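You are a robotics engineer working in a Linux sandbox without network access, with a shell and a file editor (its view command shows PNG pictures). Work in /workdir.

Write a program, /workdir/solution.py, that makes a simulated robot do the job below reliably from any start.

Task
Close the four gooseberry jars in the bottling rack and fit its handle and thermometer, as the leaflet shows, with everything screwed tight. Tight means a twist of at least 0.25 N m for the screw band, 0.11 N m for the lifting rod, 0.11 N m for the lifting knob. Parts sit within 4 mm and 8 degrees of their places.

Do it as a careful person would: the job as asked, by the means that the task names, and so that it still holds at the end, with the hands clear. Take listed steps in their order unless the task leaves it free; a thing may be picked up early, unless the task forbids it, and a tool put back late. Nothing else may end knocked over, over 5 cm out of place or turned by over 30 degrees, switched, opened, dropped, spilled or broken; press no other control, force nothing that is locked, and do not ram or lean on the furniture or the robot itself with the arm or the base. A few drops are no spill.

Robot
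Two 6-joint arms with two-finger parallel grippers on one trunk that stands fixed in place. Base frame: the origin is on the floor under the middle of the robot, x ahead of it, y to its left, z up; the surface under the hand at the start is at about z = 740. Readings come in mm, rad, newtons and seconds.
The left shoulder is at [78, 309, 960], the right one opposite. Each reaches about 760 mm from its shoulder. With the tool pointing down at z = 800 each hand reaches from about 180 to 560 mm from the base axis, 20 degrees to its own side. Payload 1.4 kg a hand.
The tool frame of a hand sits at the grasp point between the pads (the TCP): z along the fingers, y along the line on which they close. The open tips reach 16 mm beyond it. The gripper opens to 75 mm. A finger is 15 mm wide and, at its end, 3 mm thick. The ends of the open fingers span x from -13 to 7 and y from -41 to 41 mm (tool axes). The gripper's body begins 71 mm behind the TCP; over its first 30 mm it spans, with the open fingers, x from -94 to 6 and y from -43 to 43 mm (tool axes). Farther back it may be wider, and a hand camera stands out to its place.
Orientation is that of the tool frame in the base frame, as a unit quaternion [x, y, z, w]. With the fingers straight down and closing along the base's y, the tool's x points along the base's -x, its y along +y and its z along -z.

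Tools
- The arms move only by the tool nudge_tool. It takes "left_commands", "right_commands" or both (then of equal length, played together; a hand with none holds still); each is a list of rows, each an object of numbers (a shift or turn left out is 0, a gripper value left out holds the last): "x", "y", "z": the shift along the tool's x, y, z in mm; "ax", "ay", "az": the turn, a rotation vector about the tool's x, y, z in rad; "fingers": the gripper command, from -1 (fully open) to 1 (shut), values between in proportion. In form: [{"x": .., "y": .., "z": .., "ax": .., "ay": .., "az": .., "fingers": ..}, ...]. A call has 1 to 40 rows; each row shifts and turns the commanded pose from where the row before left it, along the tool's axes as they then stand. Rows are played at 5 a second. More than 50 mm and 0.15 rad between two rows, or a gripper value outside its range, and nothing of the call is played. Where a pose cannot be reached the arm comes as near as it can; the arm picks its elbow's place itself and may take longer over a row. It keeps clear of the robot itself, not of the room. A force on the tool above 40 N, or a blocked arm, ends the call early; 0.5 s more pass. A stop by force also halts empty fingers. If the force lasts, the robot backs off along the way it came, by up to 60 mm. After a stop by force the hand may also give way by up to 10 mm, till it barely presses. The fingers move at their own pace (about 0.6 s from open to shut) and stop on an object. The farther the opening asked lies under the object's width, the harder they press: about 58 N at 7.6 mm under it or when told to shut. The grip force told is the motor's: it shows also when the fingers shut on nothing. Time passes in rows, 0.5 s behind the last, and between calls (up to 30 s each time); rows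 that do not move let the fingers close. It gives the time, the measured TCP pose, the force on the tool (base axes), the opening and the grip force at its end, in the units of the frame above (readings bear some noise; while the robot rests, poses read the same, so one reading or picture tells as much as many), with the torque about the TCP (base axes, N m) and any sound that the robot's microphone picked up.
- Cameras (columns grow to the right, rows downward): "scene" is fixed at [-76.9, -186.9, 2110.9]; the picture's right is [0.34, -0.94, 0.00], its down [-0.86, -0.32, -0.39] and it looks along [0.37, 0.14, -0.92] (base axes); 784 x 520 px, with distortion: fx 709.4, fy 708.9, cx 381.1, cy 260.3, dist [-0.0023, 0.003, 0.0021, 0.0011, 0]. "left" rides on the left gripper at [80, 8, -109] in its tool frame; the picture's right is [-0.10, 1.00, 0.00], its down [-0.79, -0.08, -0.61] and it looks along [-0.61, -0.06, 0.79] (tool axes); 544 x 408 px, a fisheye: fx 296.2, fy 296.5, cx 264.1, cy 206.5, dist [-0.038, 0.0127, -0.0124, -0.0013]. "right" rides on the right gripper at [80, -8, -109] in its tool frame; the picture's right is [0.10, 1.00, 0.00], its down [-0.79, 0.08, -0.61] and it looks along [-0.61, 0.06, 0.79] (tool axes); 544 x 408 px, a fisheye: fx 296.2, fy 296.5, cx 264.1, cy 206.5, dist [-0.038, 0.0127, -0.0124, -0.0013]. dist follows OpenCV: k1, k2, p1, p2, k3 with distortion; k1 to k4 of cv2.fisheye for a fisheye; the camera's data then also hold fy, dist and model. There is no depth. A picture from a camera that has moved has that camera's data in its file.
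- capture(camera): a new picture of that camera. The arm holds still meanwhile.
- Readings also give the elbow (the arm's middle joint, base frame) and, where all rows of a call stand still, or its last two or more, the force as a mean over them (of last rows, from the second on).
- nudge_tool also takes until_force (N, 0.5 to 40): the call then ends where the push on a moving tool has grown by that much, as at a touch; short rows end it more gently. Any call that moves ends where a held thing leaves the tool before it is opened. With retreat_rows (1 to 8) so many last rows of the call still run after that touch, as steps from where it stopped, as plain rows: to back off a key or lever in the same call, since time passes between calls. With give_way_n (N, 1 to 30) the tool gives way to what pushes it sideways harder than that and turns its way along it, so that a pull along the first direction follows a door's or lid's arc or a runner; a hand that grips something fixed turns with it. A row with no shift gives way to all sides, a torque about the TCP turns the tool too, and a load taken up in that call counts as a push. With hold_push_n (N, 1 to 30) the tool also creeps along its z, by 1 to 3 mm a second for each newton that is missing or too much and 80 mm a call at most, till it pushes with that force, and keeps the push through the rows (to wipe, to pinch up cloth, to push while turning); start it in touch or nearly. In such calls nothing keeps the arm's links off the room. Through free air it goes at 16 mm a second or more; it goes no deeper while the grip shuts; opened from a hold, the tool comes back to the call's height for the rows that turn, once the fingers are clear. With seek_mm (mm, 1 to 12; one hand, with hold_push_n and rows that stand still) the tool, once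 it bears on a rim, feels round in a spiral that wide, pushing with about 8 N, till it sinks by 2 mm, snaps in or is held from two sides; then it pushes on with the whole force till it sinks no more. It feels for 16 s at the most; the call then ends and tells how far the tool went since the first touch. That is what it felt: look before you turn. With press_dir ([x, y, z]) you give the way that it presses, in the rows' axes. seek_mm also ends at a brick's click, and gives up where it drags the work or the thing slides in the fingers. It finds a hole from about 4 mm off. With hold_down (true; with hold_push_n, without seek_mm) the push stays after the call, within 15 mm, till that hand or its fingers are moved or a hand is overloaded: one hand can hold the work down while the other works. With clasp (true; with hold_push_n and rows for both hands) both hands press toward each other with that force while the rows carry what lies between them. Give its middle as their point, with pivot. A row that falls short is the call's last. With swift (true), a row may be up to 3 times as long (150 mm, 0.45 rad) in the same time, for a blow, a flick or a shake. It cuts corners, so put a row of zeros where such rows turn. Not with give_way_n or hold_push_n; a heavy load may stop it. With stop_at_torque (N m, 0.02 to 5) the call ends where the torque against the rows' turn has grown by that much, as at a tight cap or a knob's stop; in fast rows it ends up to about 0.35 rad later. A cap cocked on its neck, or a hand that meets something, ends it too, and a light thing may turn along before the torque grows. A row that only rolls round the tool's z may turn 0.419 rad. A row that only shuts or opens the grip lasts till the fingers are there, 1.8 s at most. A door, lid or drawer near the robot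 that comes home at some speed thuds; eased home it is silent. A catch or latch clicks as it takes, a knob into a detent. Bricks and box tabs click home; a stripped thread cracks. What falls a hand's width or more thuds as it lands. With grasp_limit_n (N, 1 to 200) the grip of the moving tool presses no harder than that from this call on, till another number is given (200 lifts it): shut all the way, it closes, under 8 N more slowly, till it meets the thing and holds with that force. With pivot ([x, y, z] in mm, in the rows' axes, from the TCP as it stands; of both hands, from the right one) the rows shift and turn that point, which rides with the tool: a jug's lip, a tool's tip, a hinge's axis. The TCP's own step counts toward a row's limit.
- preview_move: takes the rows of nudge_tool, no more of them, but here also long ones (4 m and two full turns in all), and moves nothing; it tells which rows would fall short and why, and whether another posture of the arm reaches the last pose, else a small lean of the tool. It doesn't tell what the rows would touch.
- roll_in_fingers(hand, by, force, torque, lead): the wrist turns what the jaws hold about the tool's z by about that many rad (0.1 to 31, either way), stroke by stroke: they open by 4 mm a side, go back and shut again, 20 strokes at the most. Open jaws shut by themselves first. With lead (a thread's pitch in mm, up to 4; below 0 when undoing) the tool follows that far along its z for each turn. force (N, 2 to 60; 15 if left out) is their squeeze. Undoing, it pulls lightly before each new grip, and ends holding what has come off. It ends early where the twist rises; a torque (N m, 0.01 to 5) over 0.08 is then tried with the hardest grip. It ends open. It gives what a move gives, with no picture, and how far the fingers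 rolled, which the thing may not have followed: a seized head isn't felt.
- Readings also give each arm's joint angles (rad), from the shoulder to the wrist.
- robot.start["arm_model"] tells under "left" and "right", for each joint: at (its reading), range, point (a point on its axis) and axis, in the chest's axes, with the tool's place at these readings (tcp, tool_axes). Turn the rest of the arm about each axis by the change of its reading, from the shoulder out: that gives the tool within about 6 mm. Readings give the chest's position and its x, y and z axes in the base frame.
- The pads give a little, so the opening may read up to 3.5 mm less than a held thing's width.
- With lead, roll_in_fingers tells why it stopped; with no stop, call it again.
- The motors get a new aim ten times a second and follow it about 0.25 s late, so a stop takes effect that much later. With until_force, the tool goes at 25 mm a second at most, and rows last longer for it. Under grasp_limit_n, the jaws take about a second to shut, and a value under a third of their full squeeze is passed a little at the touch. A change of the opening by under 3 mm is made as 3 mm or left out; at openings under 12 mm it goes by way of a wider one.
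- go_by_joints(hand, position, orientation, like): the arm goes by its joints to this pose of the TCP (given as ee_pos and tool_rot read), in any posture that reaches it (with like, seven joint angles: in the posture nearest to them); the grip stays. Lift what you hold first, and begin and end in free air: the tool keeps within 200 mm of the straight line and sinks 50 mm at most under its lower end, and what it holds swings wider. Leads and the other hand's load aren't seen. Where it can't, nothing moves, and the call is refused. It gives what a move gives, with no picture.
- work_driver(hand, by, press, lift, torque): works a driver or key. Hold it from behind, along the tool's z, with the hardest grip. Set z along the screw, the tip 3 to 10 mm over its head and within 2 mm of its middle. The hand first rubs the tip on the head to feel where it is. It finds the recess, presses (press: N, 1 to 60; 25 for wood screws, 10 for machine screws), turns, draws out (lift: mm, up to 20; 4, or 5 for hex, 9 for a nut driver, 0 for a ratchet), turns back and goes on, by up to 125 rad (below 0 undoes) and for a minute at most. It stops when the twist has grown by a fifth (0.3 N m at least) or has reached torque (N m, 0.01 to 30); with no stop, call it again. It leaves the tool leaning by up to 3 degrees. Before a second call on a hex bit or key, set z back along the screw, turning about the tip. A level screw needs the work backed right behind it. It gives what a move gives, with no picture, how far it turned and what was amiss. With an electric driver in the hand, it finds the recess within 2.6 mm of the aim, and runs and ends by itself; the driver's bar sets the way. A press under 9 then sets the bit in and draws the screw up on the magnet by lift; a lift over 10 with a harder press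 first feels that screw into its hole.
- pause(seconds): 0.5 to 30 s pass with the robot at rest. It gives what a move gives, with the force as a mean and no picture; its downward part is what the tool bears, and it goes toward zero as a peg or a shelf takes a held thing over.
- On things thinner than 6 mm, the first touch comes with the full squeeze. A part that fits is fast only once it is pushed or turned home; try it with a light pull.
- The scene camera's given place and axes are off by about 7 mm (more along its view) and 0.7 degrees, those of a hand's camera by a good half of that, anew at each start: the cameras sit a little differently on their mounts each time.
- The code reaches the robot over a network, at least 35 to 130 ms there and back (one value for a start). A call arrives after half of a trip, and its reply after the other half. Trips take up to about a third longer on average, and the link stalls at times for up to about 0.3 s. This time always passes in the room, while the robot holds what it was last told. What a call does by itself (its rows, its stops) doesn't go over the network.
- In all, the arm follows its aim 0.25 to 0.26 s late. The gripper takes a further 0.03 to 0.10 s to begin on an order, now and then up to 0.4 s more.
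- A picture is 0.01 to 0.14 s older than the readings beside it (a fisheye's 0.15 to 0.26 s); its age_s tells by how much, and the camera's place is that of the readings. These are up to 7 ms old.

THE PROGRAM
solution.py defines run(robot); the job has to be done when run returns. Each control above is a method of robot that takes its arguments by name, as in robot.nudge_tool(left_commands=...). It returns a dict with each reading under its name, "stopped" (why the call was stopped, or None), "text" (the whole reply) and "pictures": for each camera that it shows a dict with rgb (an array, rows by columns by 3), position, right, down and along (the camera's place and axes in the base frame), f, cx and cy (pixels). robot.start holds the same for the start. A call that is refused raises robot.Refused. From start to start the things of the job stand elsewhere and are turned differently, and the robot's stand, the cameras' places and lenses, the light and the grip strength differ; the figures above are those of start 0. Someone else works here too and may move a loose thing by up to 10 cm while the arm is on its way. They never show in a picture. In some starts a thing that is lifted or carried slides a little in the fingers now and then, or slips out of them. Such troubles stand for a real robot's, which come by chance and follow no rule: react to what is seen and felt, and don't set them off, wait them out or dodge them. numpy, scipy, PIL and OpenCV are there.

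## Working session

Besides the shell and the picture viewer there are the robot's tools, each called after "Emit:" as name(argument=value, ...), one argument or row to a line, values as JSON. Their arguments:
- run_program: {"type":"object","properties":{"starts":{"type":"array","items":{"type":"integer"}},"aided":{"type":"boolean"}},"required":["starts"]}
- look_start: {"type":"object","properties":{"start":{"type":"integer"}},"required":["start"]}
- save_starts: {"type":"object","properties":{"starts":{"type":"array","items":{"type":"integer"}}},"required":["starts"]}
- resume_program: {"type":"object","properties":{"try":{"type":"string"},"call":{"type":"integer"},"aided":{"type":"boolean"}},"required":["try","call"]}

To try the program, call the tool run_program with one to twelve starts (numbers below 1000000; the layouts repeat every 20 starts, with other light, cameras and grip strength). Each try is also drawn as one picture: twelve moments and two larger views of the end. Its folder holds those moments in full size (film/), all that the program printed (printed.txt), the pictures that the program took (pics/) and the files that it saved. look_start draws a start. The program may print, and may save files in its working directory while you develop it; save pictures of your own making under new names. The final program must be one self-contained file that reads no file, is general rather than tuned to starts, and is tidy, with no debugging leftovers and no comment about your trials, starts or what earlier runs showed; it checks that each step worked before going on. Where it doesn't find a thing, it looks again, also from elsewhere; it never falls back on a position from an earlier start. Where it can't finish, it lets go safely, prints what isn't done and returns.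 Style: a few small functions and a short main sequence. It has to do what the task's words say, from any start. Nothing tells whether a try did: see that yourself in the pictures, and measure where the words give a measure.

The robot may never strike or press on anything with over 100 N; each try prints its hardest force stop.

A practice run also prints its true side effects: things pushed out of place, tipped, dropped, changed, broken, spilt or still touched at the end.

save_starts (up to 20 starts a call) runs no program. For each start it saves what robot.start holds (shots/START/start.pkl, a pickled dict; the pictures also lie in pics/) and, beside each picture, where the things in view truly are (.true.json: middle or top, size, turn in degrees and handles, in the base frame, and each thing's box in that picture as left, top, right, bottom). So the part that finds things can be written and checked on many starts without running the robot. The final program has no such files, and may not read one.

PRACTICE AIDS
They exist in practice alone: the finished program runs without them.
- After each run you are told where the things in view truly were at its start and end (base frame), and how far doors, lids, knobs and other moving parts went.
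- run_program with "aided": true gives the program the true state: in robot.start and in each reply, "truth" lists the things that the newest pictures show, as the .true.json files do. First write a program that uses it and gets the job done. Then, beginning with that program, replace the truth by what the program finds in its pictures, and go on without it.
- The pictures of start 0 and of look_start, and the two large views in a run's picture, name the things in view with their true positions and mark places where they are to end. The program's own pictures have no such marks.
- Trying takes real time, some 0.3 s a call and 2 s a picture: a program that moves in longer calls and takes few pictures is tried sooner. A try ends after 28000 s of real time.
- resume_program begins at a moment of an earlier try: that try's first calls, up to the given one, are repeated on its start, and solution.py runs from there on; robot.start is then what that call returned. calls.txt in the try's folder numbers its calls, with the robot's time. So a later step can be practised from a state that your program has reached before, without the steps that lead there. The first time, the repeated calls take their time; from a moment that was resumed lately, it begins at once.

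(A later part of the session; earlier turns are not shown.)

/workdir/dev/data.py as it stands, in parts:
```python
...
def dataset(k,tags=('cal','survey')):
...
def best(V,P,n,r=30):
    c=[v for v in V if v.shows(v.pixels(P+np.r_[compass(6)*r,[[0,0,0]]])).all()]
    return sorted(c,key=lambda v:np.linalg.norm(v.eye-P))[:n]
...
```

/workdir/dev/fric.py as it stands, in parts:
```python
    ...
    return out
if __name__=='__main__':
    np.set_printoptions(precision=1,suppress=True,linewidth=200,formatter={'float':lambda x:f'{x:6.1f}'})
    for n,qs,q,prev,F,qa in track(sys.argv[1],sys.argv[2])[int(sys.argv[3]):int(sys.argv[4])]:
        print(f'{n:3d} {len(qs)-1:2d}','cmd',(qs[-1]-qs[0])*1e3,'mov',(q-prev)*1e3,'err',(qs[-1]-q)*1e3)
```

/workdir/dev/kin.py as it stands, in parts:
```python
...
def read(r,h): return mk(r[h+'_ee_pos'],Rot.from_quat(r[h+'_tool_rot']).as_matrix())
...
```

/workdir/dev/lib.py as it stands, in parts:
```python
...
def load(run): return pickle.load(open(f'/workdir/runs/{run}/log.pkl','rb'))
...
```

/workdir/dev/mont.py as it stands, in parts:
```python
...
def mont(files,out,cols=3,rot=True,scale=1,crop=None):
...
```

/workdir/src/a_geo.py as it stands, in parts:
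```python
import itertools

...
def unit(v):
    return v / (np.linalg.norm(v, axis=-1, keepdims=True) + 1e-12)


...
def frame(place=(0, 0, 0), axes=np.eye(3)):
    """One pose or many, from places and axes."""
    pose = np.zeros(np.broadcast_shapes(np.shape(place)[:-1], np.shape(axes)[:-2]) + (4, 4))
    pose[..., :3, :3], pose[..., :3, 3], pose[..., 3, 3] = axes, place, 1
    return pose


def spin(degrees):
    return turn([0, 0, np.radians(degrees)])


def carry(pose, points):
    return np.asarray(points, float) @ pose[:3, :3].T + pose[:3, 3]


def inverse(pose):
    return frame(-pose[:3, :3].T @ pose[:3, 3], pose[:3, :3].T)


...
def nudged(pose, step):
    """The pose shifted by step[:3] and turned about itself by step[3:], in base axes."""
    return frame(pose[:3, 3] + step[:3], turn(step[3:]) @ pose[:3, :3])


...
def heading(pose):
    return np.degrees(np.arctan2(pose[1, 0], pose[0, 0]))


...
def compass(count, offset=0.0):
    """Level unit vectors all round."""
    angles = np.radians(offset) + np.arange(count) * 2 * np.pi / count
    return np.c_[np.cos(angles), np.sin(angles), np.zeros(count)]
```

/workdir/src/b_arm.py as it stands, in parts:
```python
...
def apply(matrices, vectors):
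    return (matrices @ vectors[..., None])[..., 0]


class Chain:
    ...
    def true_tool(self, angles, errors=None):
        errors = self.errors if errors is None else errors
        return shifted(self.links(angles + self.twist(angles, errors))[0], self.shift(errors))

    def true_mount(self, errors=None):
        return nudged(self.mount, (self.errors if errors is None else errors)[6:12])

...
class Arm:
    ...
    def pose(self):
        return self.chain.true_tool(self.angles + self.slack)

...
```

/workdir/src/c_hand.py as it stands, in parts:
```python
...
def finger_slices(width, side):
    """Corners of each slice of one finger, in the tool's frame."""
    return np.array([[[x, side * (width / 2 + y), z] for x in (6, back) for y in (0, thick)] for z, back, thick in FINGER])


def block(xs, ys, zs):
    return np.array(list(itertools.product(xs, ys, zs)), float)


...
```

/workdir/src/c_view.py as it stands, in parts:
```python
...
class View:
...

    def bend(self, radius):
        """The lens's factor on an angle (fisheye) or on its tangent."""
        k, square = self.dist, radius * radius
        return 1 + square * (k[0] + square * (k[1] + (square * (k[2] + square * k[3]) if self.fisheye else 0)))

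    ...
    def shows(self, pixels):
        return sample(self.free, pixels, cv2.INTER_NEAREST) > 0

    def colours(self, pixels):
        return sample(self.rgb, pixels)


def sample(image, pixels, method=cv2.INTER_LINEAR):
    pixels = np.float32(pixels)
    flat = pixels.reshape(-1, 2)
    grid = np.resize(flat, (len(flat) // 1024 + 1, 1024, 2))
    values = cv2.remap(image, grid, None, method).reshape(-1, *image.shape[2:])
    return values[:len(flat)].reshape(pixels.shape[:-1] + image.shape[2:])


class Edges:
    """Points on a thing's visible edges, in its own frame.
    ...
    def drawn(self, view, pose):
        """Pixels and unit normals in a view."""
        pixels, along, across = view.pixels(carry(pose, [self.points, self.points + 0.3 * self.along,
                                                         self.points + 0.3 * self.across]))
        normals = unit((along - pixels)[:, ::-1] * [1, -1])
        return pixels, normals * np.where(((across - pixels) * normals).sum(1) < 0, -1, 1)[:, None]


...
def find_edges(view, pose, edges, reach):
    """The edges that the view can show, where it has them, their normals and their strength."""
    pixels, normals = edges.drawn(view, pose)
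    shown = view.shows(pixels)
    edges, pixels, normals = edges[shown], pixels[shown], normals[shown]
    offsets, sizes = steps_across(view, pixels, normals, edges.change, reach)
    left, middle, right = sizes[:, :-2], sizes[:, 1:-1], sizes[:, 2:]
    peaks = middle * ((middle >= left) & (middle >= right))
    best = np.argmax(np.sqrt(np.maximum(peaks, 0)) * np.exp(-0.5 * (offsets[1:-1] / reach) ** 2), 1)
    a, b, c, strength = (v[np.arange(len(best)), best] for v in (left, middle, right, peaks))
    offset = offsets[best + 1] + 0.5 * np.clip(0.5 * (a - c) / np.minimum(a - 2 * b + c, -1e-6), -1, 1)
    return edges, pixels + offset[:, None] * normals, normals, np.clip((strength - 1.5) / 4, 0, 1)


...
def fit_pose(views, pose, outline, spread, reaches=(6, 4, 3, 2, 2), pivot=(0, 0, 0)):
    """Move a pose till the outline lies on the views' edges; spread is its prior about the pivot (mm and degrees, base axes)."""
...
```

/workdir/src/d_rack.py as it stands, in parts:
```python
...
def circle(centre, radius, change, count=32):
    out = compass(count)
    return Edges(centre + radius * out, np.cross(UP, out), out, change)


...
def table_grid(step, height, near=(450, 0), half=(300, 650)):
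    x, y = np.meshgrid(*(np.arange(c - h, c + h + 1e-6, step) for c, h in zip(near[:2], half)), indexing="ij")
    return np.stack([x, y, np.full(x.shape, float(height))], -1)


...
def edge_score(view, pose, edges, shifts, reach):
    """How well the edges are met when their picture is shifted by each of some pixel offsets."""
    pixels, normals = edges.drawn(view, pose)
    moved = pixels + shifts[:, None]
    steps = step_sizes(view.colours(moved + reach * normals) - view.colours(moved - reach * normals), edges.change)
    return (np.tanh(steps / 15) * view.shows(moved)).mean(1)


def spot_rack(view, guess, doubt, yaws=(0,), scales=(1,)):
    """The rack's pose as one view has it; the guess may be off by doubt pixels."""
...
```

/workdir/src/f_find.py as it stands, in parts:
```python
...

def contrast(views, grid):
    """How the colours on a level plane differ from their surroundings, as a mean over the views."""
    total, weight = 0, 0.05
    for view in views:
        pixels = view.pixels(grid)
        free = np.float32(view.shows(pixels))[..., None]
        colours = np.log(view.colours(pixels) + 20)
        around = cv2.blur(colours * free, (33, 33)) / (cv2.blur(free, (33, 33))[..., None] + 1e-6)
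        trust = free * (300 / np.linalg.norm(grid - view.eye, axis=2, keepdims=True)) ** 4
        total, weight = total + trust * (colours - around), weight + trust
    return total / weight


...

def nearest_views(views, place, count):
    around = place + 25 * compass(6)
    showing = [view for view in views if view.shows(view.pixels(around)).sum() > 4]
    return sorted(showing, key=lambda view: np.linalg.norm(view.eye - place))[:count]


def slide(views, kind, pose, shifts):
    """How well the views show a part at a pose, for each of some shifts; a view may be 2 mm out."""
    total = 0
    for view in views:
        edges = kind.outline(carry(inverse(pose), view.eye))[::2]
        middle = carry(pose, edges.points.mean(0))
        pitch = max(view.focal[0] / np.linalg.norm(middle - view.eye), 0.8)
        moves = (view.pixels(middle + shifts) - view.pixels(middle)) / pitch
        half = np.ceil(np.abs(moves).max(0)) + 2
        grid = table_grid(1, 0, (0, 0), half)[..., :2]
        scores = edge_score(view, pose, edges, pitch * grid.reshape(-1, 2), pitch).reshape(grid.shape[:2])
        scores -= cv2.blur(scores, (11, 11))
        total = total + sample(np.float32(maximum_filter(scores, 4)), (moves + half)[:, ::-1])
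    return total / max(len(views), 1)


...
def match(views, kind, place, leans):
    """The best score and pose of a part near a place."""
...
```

View /tmp/m.png

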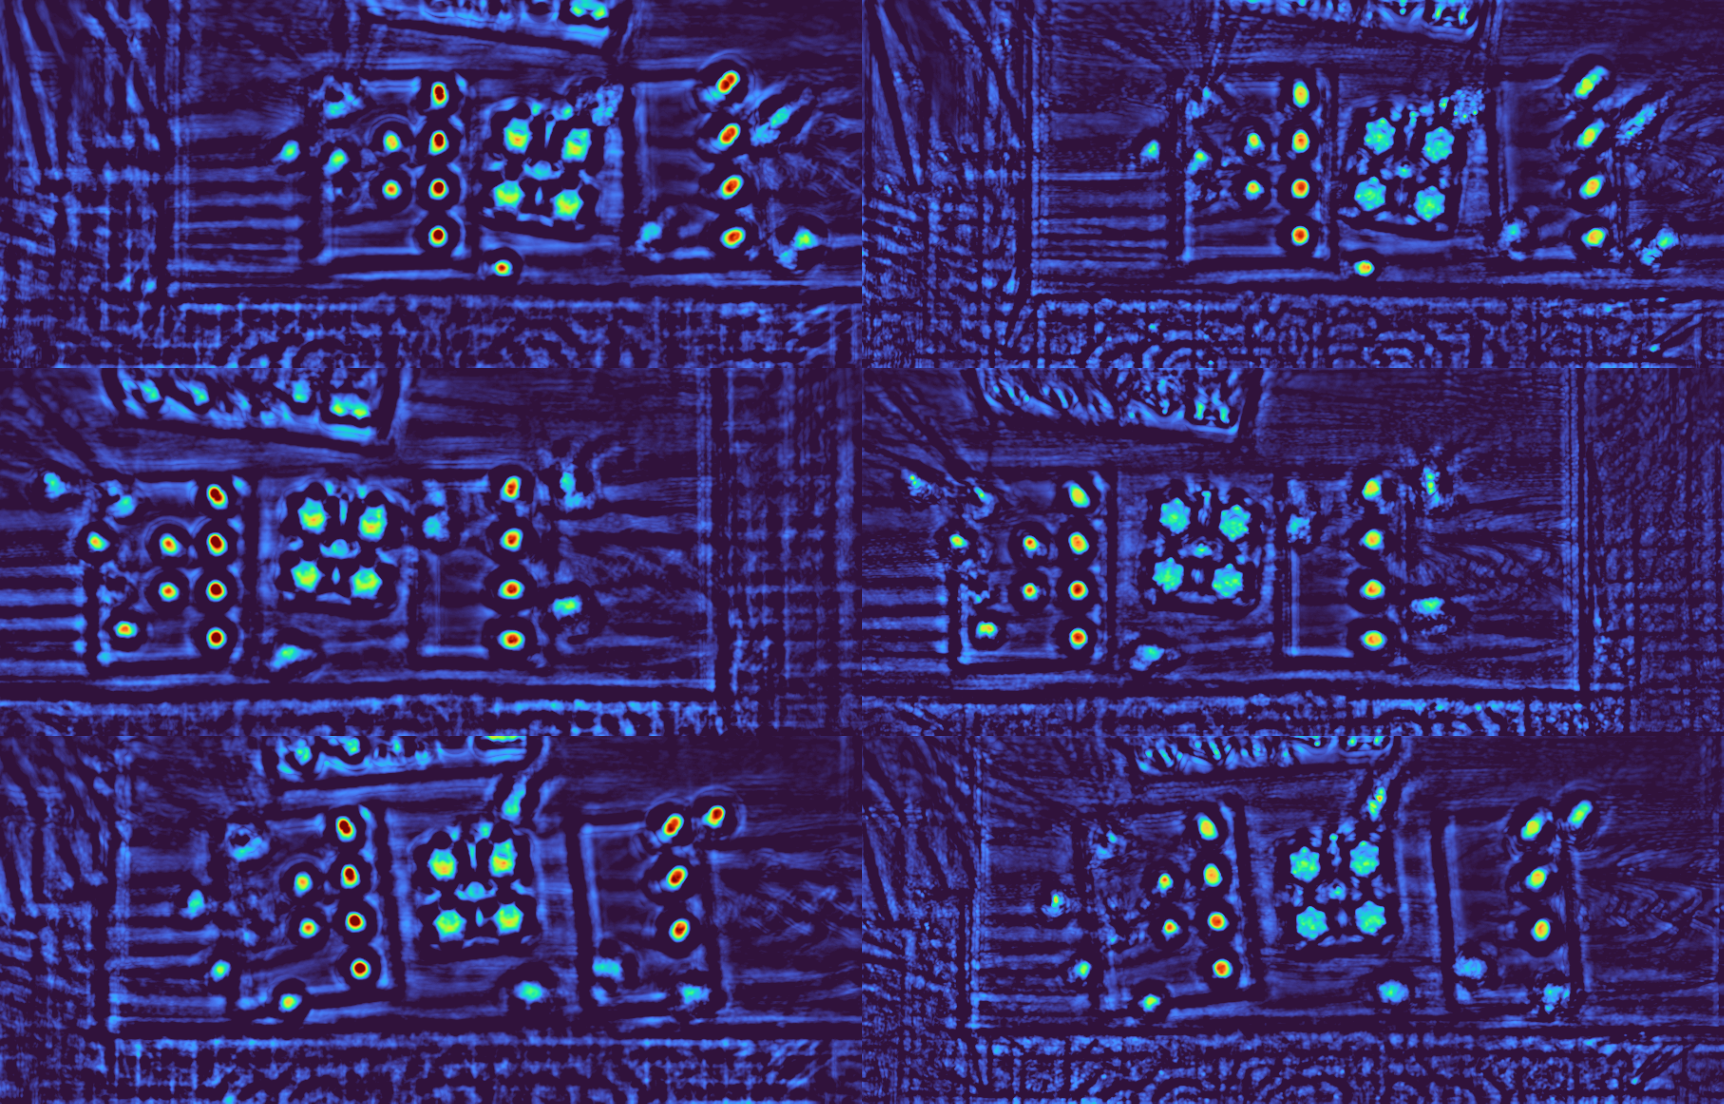

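```bash
cd /workdir && python - <<'E'
s=open('src/f_find.py').read()
a=s.index('def contrast');b=s.index('def nearest_views')
s=s[:a]+'''def grain(colours):
    """The direction of the edges in a picture as a doubled angle, up to 1 in size."""
    down, right = (cv2.Sobel(np.log(colours + 20), -1, 1 - k, k) / 8 for k in (1, 0))
    doubled = np.stack([(right * right - down * down).sum(2), (2 * right * down).sum(2)], 2)
    return doubled / (np.linalg.norm(doubled, axis=2, keepdims=True) + 0.0015)


def doubled(directions):
    x, y = np.moveaxis(directions, -1, 0)
    return np.stack([x * x - y * y, 2 * x * y], -1)


def round_places(views, height, inner, outer, allowed):
    """Places at a height that the views show ringed by edges, the plainest first."""
    grid = table_grid(2, height, (470, 0), (290, 680))
    total, weight = 0, 0.3
    for view in views:
        pixels = view.pixels(grid)
        trust = cv2.erode(np.float32(view.shows(pixels)), None) * (300 / np.linalg.norm(grid - view.eye, axis=2)) ** 3
        total, weight = total + trust[..., None] * grain(view.colours(pixels)), weight + trust
    around = table_grid(2, 0, (0, 0), (outer, outer))[..., 1::-1]
    radius = np.linalg.norm(around, axis=2)
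    kernel = doubled(unit(around)) * ((radius >= inner) * (radius <= outer) / (radius + 1))[..., None]
    score = sum(cv2.filter2D(total[..., k] / weight, -1, kernel[..., k]) for k in (0, 1))
    peaks = (score == maximum_filter(score, 15)) & allowed(grid)
    order = np.argsort(-score[peaks])
    return grid[peaks][order], score[peaks][order]


def tint_at(views, place):
    """How much redder and bluer a place is than what lies around it."""
    tints = []
    for view in views:
        inner, outer = (np.log(view.colours(view.pixels(place + np.vstack([r * compass(24) for r in radii]))) + 20)
                        @ np.array([[1, -1, 0], [-0.5, -0.5, 1]]).T for radii in ((7, 13, 17, 19), (36, 46, 56)))
        tints.append(inner.mean(0) - np.median(outer, 0))
    return np.mean(tints, 0)


'''+s[b:]
s=s.replace('''        scores = edge_score(view, pose, edges, pitch * grid.reshape(-1, 2), pitch).reshape(grid.shape[:2])
        scores -= cv2.blur(scores, (11, 11))
''','''        pixels, normals = edges.drawn(view, pose)
        scores = (sample(view.grain, pixels + pitch * grid[:, :, None]) * doubled(normals)).sum(3).mean(2)
''')
open('src/f_find.py','w').write(s)
s=open('src/c_view.py').read()
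s=s.replace('''    def bend(self''','''    @functools.cached_property
    def grain(self):
        return grain(self.rgb) * self.free[..., None]

    def bend(self''')
open('src/c_view.py','w').write(s)
E
sed -i 's/^import itertools/import functools\nimport itertools/' src/a_geo.py
cat > /tmp/a.py <<'E'
import sys;sys.path.insert(0,'/workdir/dev')
from data import *
for k in map(int,sys.argv[1:]):
    V,rack,T,M,C=dataset(k);t0=time.time()
    def allowed(g): return np.abs(carry(inverse(rack),g)[...,:2]).max(-1)>95
    P,S=round_places(V,764,8,28,allowed);R=[]
    for i,(p,s) in enumerate(list(zip(P,S))[:36]):
        near=[t['name'].split()[-1][:4] for t in T if np.hypot(*(carry(M,t['centre'])-p)[:2])<35]
        sc=[match(V,kind,p,kind.leans)[0] for kind in (RING,LID,JAR,BAND,KNOB)]
        R.append((k,i,near[0] if near else '?',p,s,tint_at(nearest_views(V,p,8),p),np.array(sc)))
    for kind,z,r in((THERMOMETER,883,(4,12)),(ROD,856,(4,12))):
        P,S=round_places(V,z,*r,allowed)
        print(k,kind.name,' '.join(f'({p[0]:.0f},{p[1]:.0f}){s:.1f}/{100*match(V,kind,p,kind.leans)[0]:.0f}' for p,s in list(zip(P,S))[:6]),[t['centre'][:2] for t in T if 'ther' in t['name']])
    pickle.dump(R,open(f'/tmp/cand{k}.pkl','wb'));print(time.time()-t0)
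E
python /tmp/a.py 2 6 > /tmp/o1 & python /tmp/a.py 11 15; wait; cat /tmp/o1; python - <<'E'
import pickle,numpy as np
for k in (2,6):
    for r in pickle.load(open(f'/tmp/cand{k}.pkl','rb'))[:30]: print(r[1],r[2],r[3][:2].round(),round(r[4],1),(100*r[5]).round(),(100*r[6]).round())
E
```

```text
11 thermometer (510,144)4.3/2 (470,140)4.0/12 (266,-438)3.5/10 (400,538)3.1/29 (228,-490)2.9/12 (488,-474)2.7/-4 [[598.0, 283.0]]
11 rod (450,270)2.8/54 (502,140)2.8/6 (408,306)2.6/16 (358,660)2.6/10 (258,498)2.6/7 (202,-524)2.5/11 [[598.0, 283.0]]
29.823930978775024
15 thermometer (486,-334)3.3/8 (410,300)3.3/8 (490,-148)2.9/19 (456,304)2.8/9 (450,-344)2.7/7 (320,-294)2.6/9 [[602.0, 415.0]]
15 rod (452,410)3.1/52 (418,622)2.6/9 (390,444)2.4/12 (196,-490)2.2/10 (504,-330)2.2/10 (198,518)2.2/9 [[602.0, 415.0]]
30.615025997161865
2 thermometer (346,-488)3.2/14 (432,-530)3.1/6 (476,-538)2.8/-0 (214,462)2.6/4 (310,-548)2.6/11 (488,30)2.5/8 [[610.0, 135.0]]
2 rod (364,-538)3.0/13 (196,-546)2.7/12 (454,-536)2.6/7 (198,-680)2.5/7 (180,418)2.5/18 (198,300)2.4/4 [[610.0, 135.0]]
30.394891500473022
6 thermometer (482,-118)4.0/7 (438,-118)3.3/7 (532,-46)3.1/7 (310,498)2.9/11 (642,322)2.7/7 (348,498)2.7/11 [[560.0, 485.0]]
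6 rod (740,256)3.7/16 (410,492)3.5/38 (468,-120)3.0/7 (358,498)2.9/11 (486,-226)2.6/4 (292,-494)2.6/5 [[560.0, 485.0]]
31.2974956035614
0 ring [462. -12.] 16.4 [ 13. -12.] [81. 80. 37. 55. 75.]
1 ring [386. -12.] 16.3 [ 12. -12.] [81. 80. 38. 56. 76.]
2 ring [536. -14.] 15.8 [ 12. -11.] [84. 83. 29. 59. 77.]
3 ? [ 630. -468.] 15.2 [ 12. -45.] [70. 67. 22. 85. 55.]
4 ring [610. -14.] 15.1 [10. -7.] [80. 79. 24. 57. 74.]
5 ? [ 546. -472.] 15.0 [ 11. -37.] [70. 67. 26. 86. 59.]
6 band [ 466. -476.] 14.7 [  8. -28.] [66. 68. 32. 81. 61.]
7 band [ 386. -478.] 14.3 [  7. -25.] [60. 58. 30. 75. 57.]
8 ? [ 336. -114.] 12.1 [  4. -12.] [49. 51. 27. 35. 68.]
9 lid [462.  62.] 10.3 [-16.   9.] [58. 71. 20. 34. 59.]
10 lid [534.  60.] 9.2 [-14.   5.] [47. 57. 16. 29. 40.]
11 lid [508. 146.] 6.9 [-13.   5.] [46. 57. 19. 36. 47.]
12 jar [ 382. -592.] 6.8 [-10.  -7.] [33. 44. 36. 43. 42.]
13 jar [ 576. -552.] 6.2 [ -7. -22.] [47. 39. 39. 37. 35.]
14 lid [518. 224.] 5.5 [-18.  13.] [62. 69. 13. 34. 53.]
15 jar [ 394. -346.] 5.1 [-7. -5.] [31. 41. 39. 44. 42.]
16 ther [586. 150.] 4.8 [ 10. -16.] [31. 33. 16. 21. 25.]
17 ? [ 750. -234.] 4.7 [ 1. -6.] [37. 58. 30. 33. 37.]
18 ? [ 744. -266.] 4.7 [-0. -2.] [43. 59. 35. 34. 39.]
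19 jar [ 352. -562.] 4.2 [ -0. -22.] [36. 34. 30. 28. 31.]
20 jar [ 582. -274.] 4.0 [ -5. -26.] [29. 37. 29. 31. 33.]
21 ? [ 548. -518.] 4.0 [  2. -33.] [40. 45. 33. 32. 30.]
22 ? [730. -60.] 3.4 [-0. -1.] [27. 30. 19. 23. 23.]
23 ? [308. 446.] 3.3 [ 1. -1.] [27. 28. 14. 25. 22.]
24 ? [ 272. -500.] 3.3 [ 2. -3.] [28. 32. 17. 25. 19.]
25 ? [ 604. -512.] 3.2 [-0. 11.] [24. 30. 18. 26. 20.]
26 ? [ 726. -114.] 3.2 [ 1. -3.] [25. 30. 16. 16. 24.]
27 ? [312. 482.] 3.0 [ 1. -1.] [18. 24. 11. 21. 19.]
28 ? [760.  64.] 3.0 [1. 2.] [25. 39. 17. 27. 28.]
29 ? [ 708. -242.] 3.0 [-2. 10.] [29. 31. 22. 27. 28.]
0 ring [408. 338.] 17.6 [12. -9.] [80. 80. 37. 64. 77.]
1 ring [482. 338.] 16.8 [13. -9.] [80. 79. 26. 62. 77.]
2 ring [334. 338.] 16.6 [12. -8.] [79. 76. 34. 64. 78.]
3 ring [558. 338.] 15.5 [10. -5.] [78. 75. 22. 60. 70.]
4 band [ 330. -130.] 15.1 [ 2. -7.] [54. 60. 31. 73. 57.]
5 band [ 410. -128.] 14.9 [  4. -11.] [59. 67. 36. 79. 63.]
6 ? [ 490. -130.] 14.3 [  8. -25.] [61. 66. 28. 77. 60.]
7 ? [ 572. -128.] 14.0 [  8. -32.] [64. 62. 18. 78. 52.]
8 lid [408. 414.] 10.9 [-18.  11.] [63. 76. 19. 35. 66.]
9 lid [480. 412.] 10.4 [-20.   8.] [69. 82. 16. 36. 68.]
10 lid [348. 482.] 10.0 [-18.  13.] [60. 73. 21. 34. 56.]
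11 lid [486. 526.] 8.6 [-24.  18.] [59. 71. 16. 32. 54.]
12 jar [ 386. -216.] 6.1 [-13.  -5.] [40. 55. 42. 54. 58.]
13 ? [700. 144.] 6.0 [ 1. -7.] [39. 49. 29. 29. 39.]
14 jar [ 580. -216.] 5.8 [-14.  -9.] [49. 47. 39. 39. 40.]
15 ? [694. 110.] 5.8 [ 1. -7.] [46. 53. 27. 29. 40.]
16 jar [310. 222.] 5.8 [-15.  -2.] [41. 52. 47. 50. 48.]
17 ? [722. 444.] 5.5 [-2.  4.] [35. 41. 23. 24. 28.]
18 ther [540. 482.] 5.3 [ 12. -19.] [45. 50. 16. 29. 37.]
19 ? [720. 364.] 5.2 [-1.  2.] [32. 41. 19. 24. 26.]
20 ? [576. 592.] 5.0 [ 4. -4.] [42. 45. 16. 31. 35.]
21 jar [510.  -2.] 5.0 [  0. -21.] [32. 43. 44. 34. 34.]
22 ? [724. 204.] 4.8 [-3.  6.] [32. 39. 20. 24. 28.]
23 ? [ 550. -226.] 3.9 [ -1. -22.] [43. 49. 24. 33. 35.]
24 ? [356. 556.] 3.6 [ 2. -2.] [23. 26. 21. 16. 22.]
25 ? [302. 514.] 3.6 [-1.  1.] [25. 30. 18. 20. 18.]
26 ? [658. 134.] 3.4 [-5. 17.] [22. 24. 15. 18. 18.]
27 ? [704. 298.] 3.3 [ 1. -5.] [23. 28. 21. 26. 21.]
28 ? [318. 554.] 3.3 [ 0. -1.] [20. 24. 17. 12. 21.]
29 ? [686. 232.] 3.3 [-1.  3.] [19. 25. 23. 21. 23.]
```

```bash
cd /workdir && cat > /tmp/ba.py <<'E'
import sys;sys.path.insert(0,'/workdir/dev')
from data import *
K={'ring':RING,'lid':LID,'band':BAND}
def collect(k):
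    V,rack,T,M,C=dataset(k);S=[];things=[]
    for v in V:
        if v.shows(v.pixels(carry(rack,POCKETS))).all() and np.linalg.norm(v.eye-rack[:3,3])<520:
            f=spot_rack(v,rack,10)
            if f.share>.6 and f.count>60: S.append((v.side,v.angles,-1,inverse(v.pose)@f.pose,f.information,v.tag))
    for t in T:
        n=t['name'].split()[-1]
        if n in K and t['tilt']==0:
            P=carry(M,t['centre']);P[2]=t['foot_top_z'][0];things.append((n,np.array([*t['centre'][:2],P[2]]),P))
            for v in best(V,P,14):
                if np.linalg.norm(v.eye-P)>520: continue
                sh=block(np.arange(-9,10,1.5),np.arange(-9,10,1.5),[0]);p=frame(P+sh[slide([v],K[n],frame(P),sh).argmax()])
                f=fit_pose([v],p,K[n].outline,[6,6,6,.01,.01,.01],(4,3,2,2))
                if f.share>.45: S.append((v.side,v.angles,len(things)-1,inverse(v.pose)@f.pose,f.information,v.tag))
    pickle.dump((S,things,rack,C,T),open(f'/tmp/ba{k}.pkl','wb'))
for k in map(int,sys.argv[1:]): collect(k)
E
time (python /tmp/ba.py 0 2 4 6 8 10 12 14 16 18 & python /tmp/ba.py 1 3 5 7 9 11 13 15 19; wait)
cat > /tmp/ba2.py <<'E'
import sys;sys.path.insert(0,'/workdir/dev')
from data import *
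def solve(k,use,zfix):
    S,things,rack,C,T=pickle.load(open(f'/tmp/ba{k}.pkl','rb'));H=list(C)
    R=[s for s in S if s[2]<0 and (use or s[5]=='cal')];Q=[s for s in S if s[2]>=0]
    WR=np.array([np.linalg.cholesky(np.linalg.inv(np.linalg.inv(s[4]*4+1e-6*np.eye(6))+np.diag(np.r_[[.3]*3,np.radians([.07]*3)]**2))).T for s in R])
    IQ=np.array([np.linalg.inv(np.linalg.inv(s[4][:3,:3]+1e-4*np.eye(3))+.5**2*np.eye(3)+9*np.outer(*[unit(C[s[0]].true_tool(s[1])[:3,:3]@C[s[0]].true_mount()[:3,:3]@s[3][:3,3])]*2)) for s in Q]);WQ=np.swapaxes(np.linalg.cholesky(IQ),1,2);idx=np.array([s[2] for s in Q])
    def poses(L,err):
        out=np.zeros((len(L),4,4));side=np.array([s[0] for s in L]);ang=np.array([s[1] for s in L]);loc=np.array([s[3] for s in L])
        for h,e in zip(H,err): m=side==h;out[m]=C[h].true_tool(ang[m],e)@C[h].true_mount(e)@loc[m]
        return out
    def places(err):
        P=poses(Q,err)[:,:3,3];A=np.zeros((len(things),3,3))+1e-9*np.eye(3);b=np.zeros((len(things),3));np.add.at(A,idx,IQ);np.add.at(b,idx,apply(IQ,P));return P,np.linalg.solve(A,b[...,None])[...,0]
    ring=np.array([t[0]=='ring' for t in things])
    def res(x):
        r=frame([x[0],x[1],TABLE],spin(x[2]));err=ERROR_MEAN+ERROR_SPREAD*x[3:].reshape(2,-1);p=poses(R,err)
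        st=apply(WR,np.c_[p[:,:3,3]-r[:3,3],Rotation.from_matrix(p[:,:3,:3]@r[:3,:3].T).as_rotvec()]);out=[x[3:],(st/(1+(st**2).sum(1,keepdims=True)/15)**.3).ravel()]
        if use:
            P,m=places(err)
            if zfix: m=m.copy();m[ring,2]=762
            st=apply(WQ,P-m[idx]);out.append((st/(1+(st**2).sum(1,keepdims=True)/6)**.3).ravel())
        return np.concatenate(out)
    x=least_squares(res,np.r_[rack[:2,3],heading(rack),np.ravel([(C[h].errors-ERROR_MEAN)/ERROR_SPREAD for h in H])],ftol=1e-4,max_nfev=20).x
    err=ERROR_MEAN+ERROR_SPREAD*x[3:].reshape(2,-1);P,m=places(err);st=np.linalg.norm(apply(WQ,P-m[idx]),axis=1)
    ok=np.bincount(idx,minlength=len(things))>2;tr=np.array([t[1] for t in things])[ok];d=m[ok]-tr
    a=np.linalg.lstsq(np.r_[np.c_[np.ones(len(d)),np.zeros(len(d)),-tr[:,1]],np.c_[np.zeros(len(d)),np.ones(len(d)),tr[:,0]]],np.r_[d[:,0],d[:,1]],rcond=None)
    names=np.array([t[0] for t in things])[ok]
    return f"n{len(R)},{len(Q)} med{np.median(st):.1f} xy{np.sqrt(a[1][0]/len(d)):.1f} z "+' '.join(f"{d[names==n,2].mean():.1f}" if (names==n).any() else '-' for n in('ring','lid','band')),err
for k in map(int,sys.argv[1:]):
    a,e0=solve(k,0,0);b,e1=solve(k,1,0);c,e2=solve(k,1,1)
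    print(k,a,'|',b,'|',c,'| mount d',(e1-e0)[:,6:9].round(1).ravel())
E
python /tmp/ba2.py 0 1 2 3 4 5 6 7 8 9 >/tmp/o1 & python /tmp/ba2.py 10 11 12 13 14 15 16 18 19; wait; cat /tmp/o1
```

```text
10 n16,105 med3.1 xy0.9 z -4.7 -7.0 -5.3 | n21,105 med1.4 xy1.0 z -2.7 -3.7 -3.8 | n21,105 med1.5 xy1.5 z -0.5 -1.4 -3.6 | mount d [ 1.4 -0.8 -2.2  0.8 -0.7 -2.3]
11 n16,79 med4.0 xy1.0 z -4.5 -5.2 -6.5 | n21,79 med1.3 xy0.8 z -2.6 -2.0 -3.0 | n21,79 med1.3 xy1.3 z -0.8 0.2 -3.1 | mount d [ 0.3  0.7 -3.5 -0.2 -0.3 -2.9]
12 n16,95 med4.6 xy1.3 z -3.9 -5.5 -3.7 | n22,95 med1.3 xy0.9 z -2.6 -3.8 -2.8 | n22,95 med1.5 xy1.2 z -0.8 -1.5 -2.6 | mount d [-1.1  0.7 -3.5 -0.2  0.  -2.3]
13 n16,84 med4.0 xy1.3 z -5.1 -7.6 -6.1 | n21,84 med1.5 xy0.6 z -2.4 -2.0 -4.0 | n21,84 med1.7 xy1.2 z -0.7 0.2 -4.2 | mount d [ 0.5  0.6 -4.8 -0.  -0.2 -1.8]
14 n16,68 med3.0 xy1.3 z -4.1 -6.0 -9.2 | n20,68 med1.1 xy0.8 z -2.7 -2.6 -2.7 | n20,68 med1.1 xy1.1 z -1.0 -0.8 -2.1 | mount d [ 1.4  1.7 -4.  -0.1 -0.2 -4.6]
15 n16,70 med4.1 xy2.7 z -6.3 -11.5 -5.8 | n21,70 med1.4 xy1.1 z -1.5 -2.0 -3.3 | n21,70 med1.4 xy1.3 z -0.4 -0.5 -3.3 | mount d [ 1.2  0.4 -6.6  0.4 -0.5 -2.6]
16 n16,81 med3.0 xy1.6 z -1.3 -2.3 -8.2 | n20,81 med1.1 xy1.1 z -1.5 -2.7 -4.3 | n20,81 med1.1 xy1.4 z -0.5 -1.5 -4.1 | mount d [ 0.3  1.1  1.5  0.3 -0.5 -2.7]
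18 n16,102 med3.7 xy1.6 z -4.6 -4.4 -5.8 | n22,102 med1.2 xy0.9 z -2.7 -2.3 -2.2 | n22,102 med1.3 xy1.4 z -0.7 0.2 -2.2 | mount d [ 0.7  0.3 -3.7  0.9 -1.  -3.7]
19 n16,101 med2.4 xy0.6 z -4.2 -4.7 -6.4 | n21,101 med1.1 xy0.7 z -2.2 -2.4 -3.7 | n21,101 med1.1 xy1.2 z -0.5 -0.5 -3.6 | mount d [ 0.8  0.9 -1.4  0.2 -0.7 -3.7]
0 n16,92 med3.8 xy0.5 z -3.1 -2.7 -5.0 | n22,92 med2.0 xy0.6 z -1.5 -1.7 -4.5 | n22,92 med2.0 xy0.8 z -0.3 -0.1 -4.4 | mount d [ 0.3 -1.3 -1.3  0.4 -0.5 -1.8]
1 n16,91 med5.7 xy1.2 z -6.6 -9.5 -6.8 | n22,91 med1.5 xy0.4 z -2.5 -3.2 -1.6 | n22,91 med1.5 xy0.8 z -0.6 -1.0 -1.2 | mount d [ 0.2  1.1 -6.2  0.8 -1.  -5.7]
2 n16,76 med3.5 xy1.9 z -3.1 -5.8 -9.2 | n20,76 med1.4 xy0.8 z -2.1 -2.2 -3.7 | n20,76 med1.4 xy1.1 z -0.6 -0.3 -3.1 | mount d [ 0.2  1.5 -3.2  0.4  0.3 -4. ]
3 n16,91 med2.2 xy0.8 z -3.7 -5.2 -6.9 | n21,91 med1.3 xy0.6 z -2.2 -2.9 -3.0 | n21,91 med1.3 xy1.0 z -0.7 -1.0 -2.8 | mount d [ 0.7  0.7 -1.8  0.6 -0.3 -3.7]
4 n16,110 med3.9 xy1.5 z -1.9 -3.0 -2.2 | n22,110 med1.8 xy1.1 z -2.2 -3.4 -2.5 | n22,110 med2.0 xy1.7 z -0.6 -1.7 -2.1 | mount d [-2.4  0.3 -0.1  0.5  0.1 -1.8]
5 n16,88 med3.2 xy0.7 z -3.5 -5.6 -8.1 | n20,88 med1.1 xy0.8 z -2.7 -3.3 -2.5 | n20,88 med1.2 xy1.1 z -0.8 -1.3 -2.5 | mount d [-0.1  1.2 -3.4  0.1 -0.4 -4.7]
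6 n16,81 med4.1 xy1.6 z -4.2 -6.8 -5.1 | n21,81 med1.5 xy0.7 z -1.8 -1.7 -2.8 | n21,81 med1.6 xy1.1 z -0.7 -0.2 -2.7 | mount d [ 0.4  0.2 -5.4  0.2 -0.6 -3.3]
7 n16,96 med3.3 xy1.7 z -5.5 -6.9 -7.6 | n21,96 med1.6 xy1.4 z -2.6 -3.8 -3.6 | n21,96 med1.7 xy1.8 z -0.6 -1.7 -3.5 | mount d [ 0.1  1.  -4.6  1.6 -1.1 -3.6]
8 n16,93 med2.5 xy0.7 z -3.5 -4.1 -2.8 | n22,93 med1.2 xy0.5 z -1.7 -2.1 -2.7 | n22,93 med1.1 xy0.9 z -0.5 -0.6 -2.7 | mount d [-0.2  0.9 -1.6  0.3 -0.5 -0.6]
9 n16,82 med3.3 xy1.0 z -3.6 -5.4 -5.6 | n21,82 med1.4 xy1.4 z -2.3 -2.8 -2.7 | n21,82 med1.4 xy2.1 z -0.5 -0.5 -2.7 | mount d [ 1.  -0.3 -2.6  0.5 -0.4 -3.2]
real	0m20.671s
user	0m36.146s
sys	0m2.448s
```

```bash
cd /workdir && python - <<'E'
s=open('/tmp/ba2.py').read()
s=s.replace("def solve(k,use,zfix):","def solve(k,use,zfix,free=0,fix=(0,0)):")
s=s.replace("r=frame([x[0],x[1],TABLE],spin(x[2]));err=ERROR_MEAN+ERROR_SPREAD*x[3:].reshape(2,-1);p=poses(R,err)",
 "sc,dz=x[-2:]*free+fix;x2=x[-2:];x=x[:-2];r=frame([x[0],x[1],TABLE+dz],spin(x[2]));err=ERROR_MEAN+ERROR_SPREAD*x[3:].reshape(2,-1);p=poses(R,err,sc)")
s=s.replace("out=[x[3:],","out=[x2*.01,x[3:],")
s=s.replace("def poses(L,err):","def poses(L,err,sc=0):").replace("        for h,e in zip(H,err): m=","        loc[:,:3,3]+=(loc[:,:3,3]+20*loc[:,:3,2])*sc/100\n        for h,e in zip(H,err): m=")
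s=s.replace("for h in H])],ftol","for h in H]),0,0],ftol").replace("max_nfev=20).x","max_nfev=20).x;x2=x[-2:];x=x[:-2]")
s=s[:s.index("for k in map")].replace("')),err","')),err,x2")+'''
if __name__=='__main__':
  for opt in((0,0,0),(1,0,0),(1,1,1)):
    E=[];X=[]
    for k in [k for k in range(20) if k!=17]:
        a,e,x=solve(k,*opt);E+=list(e);X.append(x)
        if opt[2]: print(k,a,x)
    E=np.array(E);u=np.r_[[57.3]*6,[1]*3,[57.3]*7,[1]*3]
    print(opt,'mean',E.mean(0)*u,'\\n std',E.std(0)*u,np.mean(X,0),np.std(X,0))
'''
open('/tmp/ba2.py','w').write(s)
E
python /tmp/ba2.py
```

```text
(0, 0, 0) mean [-0.2  -0.51 -0.13  0.73  0.22  0.05 -0.68 -0.23  1.16 -0.09 -0.11  0.    0.04  0.08  0.15  0.16  0.   -0.   -2.89] 
 std [0.53 0.45 0.51 2.68 1.34 2.67 2.59 2.3  2.56 0.22 0.21 0.06 0.02 0.01 0.05 0.05 1.08 3.69 2.14] [-0. -0.] [0. 0.]
(1, 0, 0) mean [ 0.2  -1.12 -0.5   1.27  0.2   0.46 -0.33 -0.16 -1.92 -0.07 -0.16  0.    0.08  0.1   0.29  0.13  0.   -0.   -4.25] 
 std [0.37 0.4  0.44 2.59 1.32 2.65 2.68 2.29 3.47 0.25 0.25 0.07 0.01 0.02 0.06 0.04 1.26 3.91 1.65] [0. 0.] [0. 0.]
0 n22,92 med1.9 xy0.7 z 0.2 0.2 -2.9 [0.77 1.25]
1 n22,91 med1.7 xy1.2 z 0.0 -0.6 1.0 [1.04 1.75]
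2 n20,76 med1.4 xy0.6 z 0.1 0.1 -1.3 [0.32 1.95]
3 n21,91 med1.3 xy0.3 z -0.0 -0.5 -0.9 [0.38 1.95]
4 n22,110 med1.9 xy0.7 z -0.0 -1.2 -0.4 [0.69 1.58]
5 n20,88 med1.2 xy0.6 z -0.0 -0.6 0.2 [0.24 2.55]
6 n21,81 med1.6 xy0.9 z -0.0 0.5 -0.9 [0.82 1.12]
7 n21,96 med1.7 xy1.2 z -0.0 -1.2 -1.3 [0.61 1.99]
8 n22,93 med1.2 xy0.7 z -0.0 -0.2 -1.0 [0.69 1.18]
9 n21,82 med1.5 xy1.0 z 0.1 -0.2 -0.2 [0.71 1.73]
10 n21,105 med1.5 xy0.9 z 0.2 -0.7 -1.1 [0.68 2.35]
11 n21,79 med1.4 xy0.6 z -0.2 0.3 -0.7 [0.2  2.25]
12 n22,95 med1.3 xy0.7 z -0.1 -1.2 -0.6 [0.6 2. ]
13 n21,84 med1.7 xy0.9 z 0.0 0.5 -1.6 [0.74 1.93]
14 n20,68 med1.2 xy0.7 z -0.1 0.1 -0.3 [0.27 2.41]
15 n21,70 med1.5 xy0.8 z 0.0 -0.5 -1.6 [0.52 1.16]
16 n20,81 med1.1 xy0.8 z -0.0 -1.2 -2.7 [0.52 1.16]
18 n22,102 med1.3 xy0.6 z 0.1 0.6 0.4 [0.77 2.22]
19 n21,101 med1.2 xy0.3 z 0.1 -0.2 -1.3 [0.38 1.91]
(1, 1, 1) mean [ 0.22 -0.97 -0.42  1.08  0.2   0.46  0.11 -0.14 -2.24 -0.06 -0.16  0.    0.07  0.1   0.28  0.12  0.   -0.   -1.6 ] 
 std [0.4  0.36 0.43 2.62 1.32 2.64 2.68 2.31 3.45 0.25 0.25 0.07 0.01 0.01 0.06 0.04 1.24 4.   1.48] [0.58 1.81] [0.22 0.45]
```

```bash
cd /workdir && cat > /tmp/a.py <<'E'
import sys;sys.path.insert(0,'/workdir/dev')
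from data import *
ims=[]
for k in (2,15):
    V,rack,T,M,C=dataset(k)
    for h in C:
        vs=[v for v in V if v.side==h];im=np.median([v.raw for v in vs],0);v=vs[0]
        im=np.uint8(255*(im/255)**.6)[150:330,120:420,::-1];im=cv2.resize(im,None,fx=3,fy=3,interpolation=cv2.INTER_CUBIC)
        for s in(-1,1):
            for p in v.pixels(carry(v.tool,finger_slices(75,s).reshape(-1,3))): cv2.circle(im,tuple(np.int32((p-[120,150])*3+1)),2,(0,0,255),-1)
        ims.append(im)
mont(ims,'/tmp/m.png',2,False)
E
time python /tmp/a.py
```

```text
real	0m1.665s
user	0m1.495s
sys	0m0.129s
```

View /tmp/m.png

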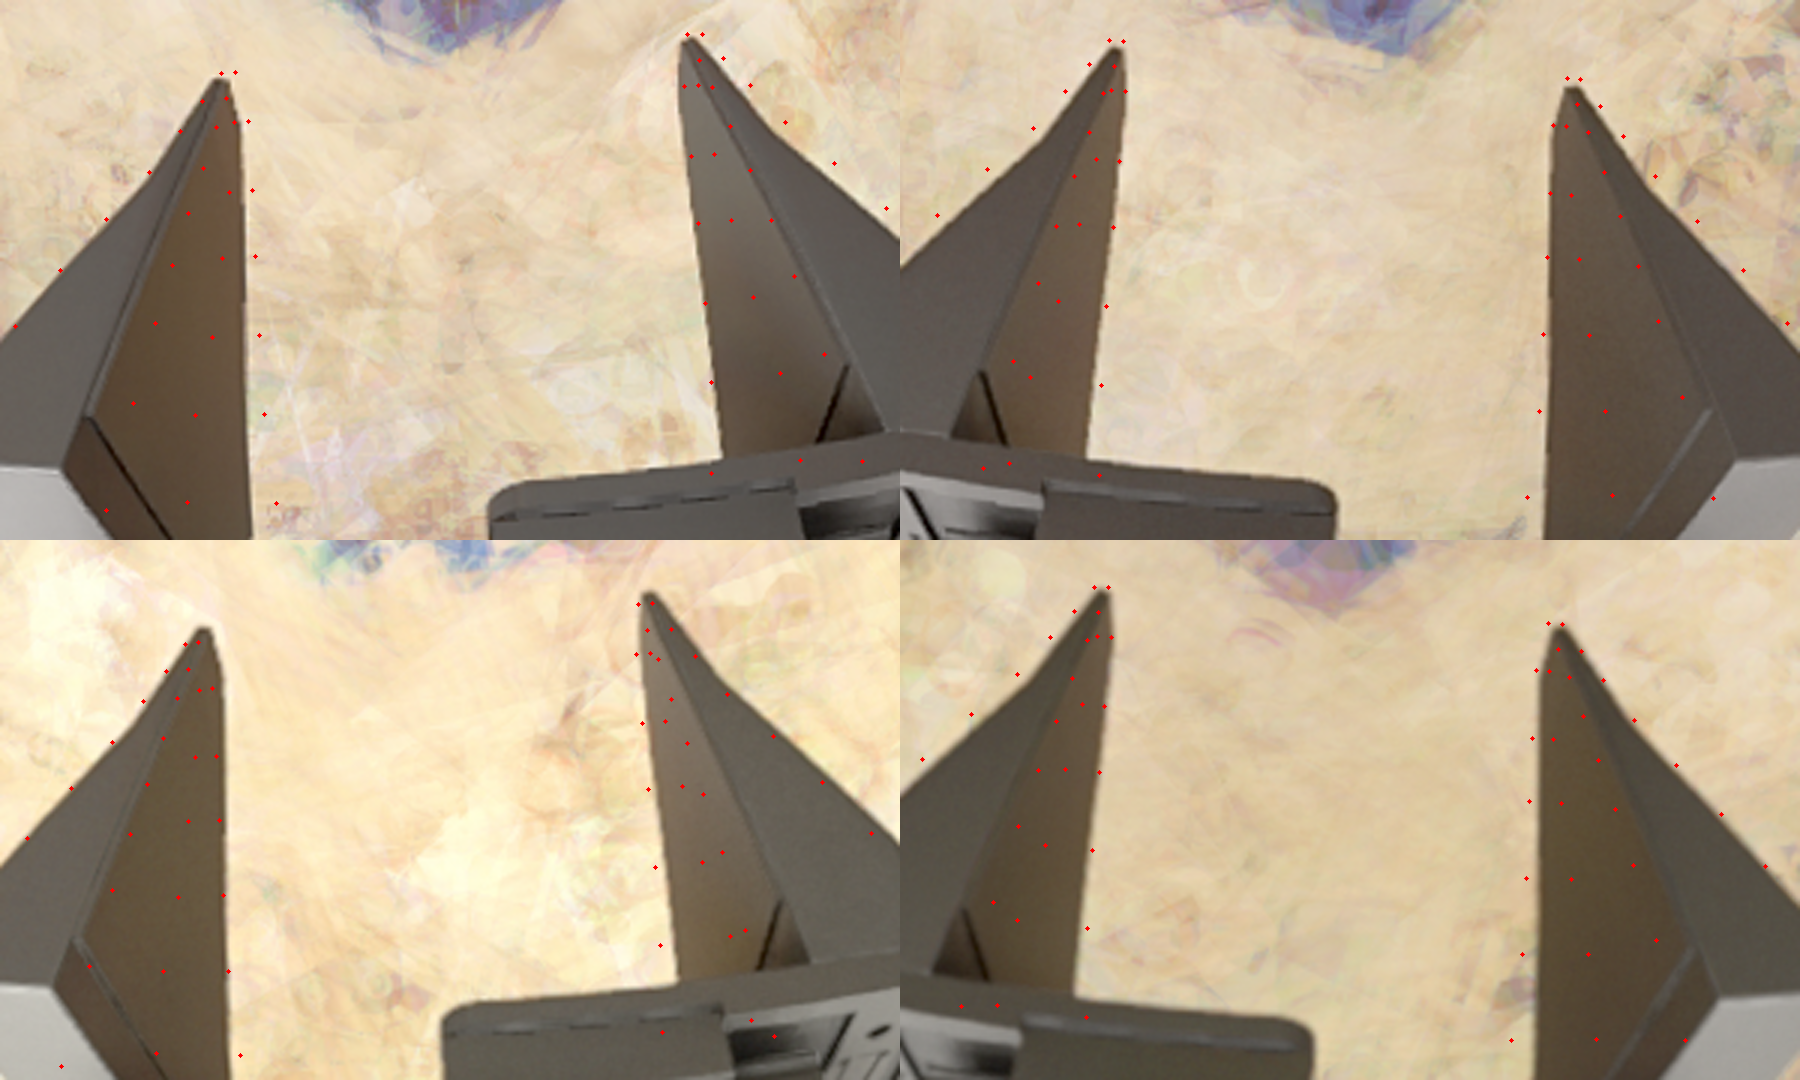

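```bash
cd /workdir && cat > /tmp/fing.py <<'E'
import sys;sys.path.insert(0,'/workdir/dev')
from data import *
import copy
if not os.path.exists('/tmp/fing.pkl'):
    D=[]
    for k in [k for k in range(20) if k!=17]:
        V,rack,T,M,C=dataset(k)
        for h in C:
            vs=[v for v in V if v.side==h];v=copy.copy(vs[0]);v.rgb=np.float32(np.median([u.rgb for u in vs],0));v.free=np.ones_like(v.free);v.pose=C[h].mount;v.raw=np.uint8(v.rgb);D.append((k,h,v,C[h].errors))
    pickle.dump(D,open('/tmp/fing.pkl','wb'))
D=pickle.load(open('/tmp/fing.pkl','rb'))
def seg(a,b,across,n):
    a,b=np.array(a,float),np.array(b,float);return Edges(a+np.linspace(.5/n,1-.5/n,n)[:,None]*(b-a),unit(b-a),across,BRIGHT)
def model(p,w=75):
    ztip,t0,t1,z1,t2,x0,x1,x2=p;E=None
    for s in(-1,1):
        def P(x,y,z): return [x,s*(w/2+y),z]
        e=seg(P(6,t0,ztip-1),P(6,t1,z1),[0,s,0],8)+seg(P(6,t1,z1),P(6,t2,-32),[0,s,0],12)+seg(P(x0,0,ztip),P(x1,0,0),[0,-s,0],8)+seg(P(x1,0,0),P(x2,0,-30),[0,-s,0],12)+seg(P(6,.5,ztip),P(6,1.3,ztip),[0,0,1],3)
        E=e if E is None else E+e
    return E
p=np.array([15.5,2,5,-2,20,-4,-21,-52.])
for it in range(6):
    F=[fit_pose([v],np.eye(4),lambda e:model(p),[3,3,3,.25,.25,.25],(12,8,5,3,2,2),pivot=v.eye) for k,h,v,e in D]
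    obs=[]
    for (k,h,v,e),f in zip(D,F):
        ed,px,n,w=find_edges(v,f.pose,model(p),3 if it>1 else 6);obs.append((v,px,n,w))
    def res(x):
        m=model(x[:8]);out=[]
        for (v,px,n,w),d in zip(obs,x[8:].reshape(-1,6)):
            out+=[((v.pixels(carry(nudged(frame(v.eye),d*[3,3,3,.004,.004,.004])@frame(-v.eye),m.points))-px)*n).sum(1)*w*1.5,d]
        return np.concatenate(out)
    x0=np.r_[p,np.ravel([gap(frame(v.eye),f.pose@frame(v.eye))/[3,3,3,.004,.004,.004] for (k,h,v,e),f in zip(D,F)])]
    r=least_squares(res,x0,max_nfev=4,loss='soft_l1');p=r.x[:8];print(p,np.mean([f.share for f in F]),np.std(r.fun))
d=np.array([gap(v.pose,inverse(f.pose)@v.pose) for (k,h,v,e),f in zip(D,F)]);d[:,3:]*=57.3
e=np.array([e[6:9] for k,h,v,e in D]);print('mean',d.mean(0),'std',d.std(0),'vs rack cal',(d[:,:3]-e).mean(0),(d[:,:3]-e).std(0),'min share',min(f.share for f in F))
print(np.sqrt(np.diag(np.linalg.inv(F[0].information*10+np.diag(1/np.r_[[3]*3,[.004]*3]**2)))))
ims=[]
for i in(4,5,30,31):
    v=D[i][2];im=cv2.resize(np.uint8(255*(v.rgb/255)**.6)[150:300,120:420,::-1],None,fx=3,fy=3,interpolation=cv2.INTER_CUBIC)
    for q in v.pixels(carry(F[i].pose,model(p).points)): cv2.circle(im,tuple(np.int32(((q-[120,150])*3+1)*16)),24,(0,0,255),-1,cv2.LINE_AA,4)
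    ims.append(im)
mont(ims,'/tmp/m.png',2,False)
E
time python /tmp/fing.py
```

```text
[ 16.78   2.91   5.37  -2.67  17.64  -4.4  -20.36 -51.03] 0.34821980483966763 2.465528091192158
[ 19.4    1.21   6.98  -6.54  17.96  -7.11 -21.56 -40.68] 0.46945773640830685 1.3885086686759716
[ 19.35   3.01   7.06  -6.7   17.46  -7.   -21.64 -40.75] 0.7642026838600661 0.6664629182266008
[ 18.99   2.64   6.96  -6.94  17.32  -6.69 -21.58 -40.77] 0.9025856183043113 0.6394480381900681
[ 10.25   1.51   5.9  -15.43  12.85 -10.84 -20.14 -39.35] 0.9130498652358973 0.590703956782985
[ 11.9    1.86   6.33 -14.07  13.84  -9.35 -19.79 -39.02] 0.9316877841171272 0.47829424757395783
mean [-2.52 -0.53 -0.6  -0.04 -0.03  0.03] std [2.88 2.01 3.47 0.13 0.07 0.07] vs rack cal [-1.82 -0.3  -1.79] [1.55 1.35 1.87] min share 0.16815233045770214
[0.18 0.35 0.22 0.   0.   0.  ]
real	0m21.815s
user	0m21.047s
sys	0m0.692s
```

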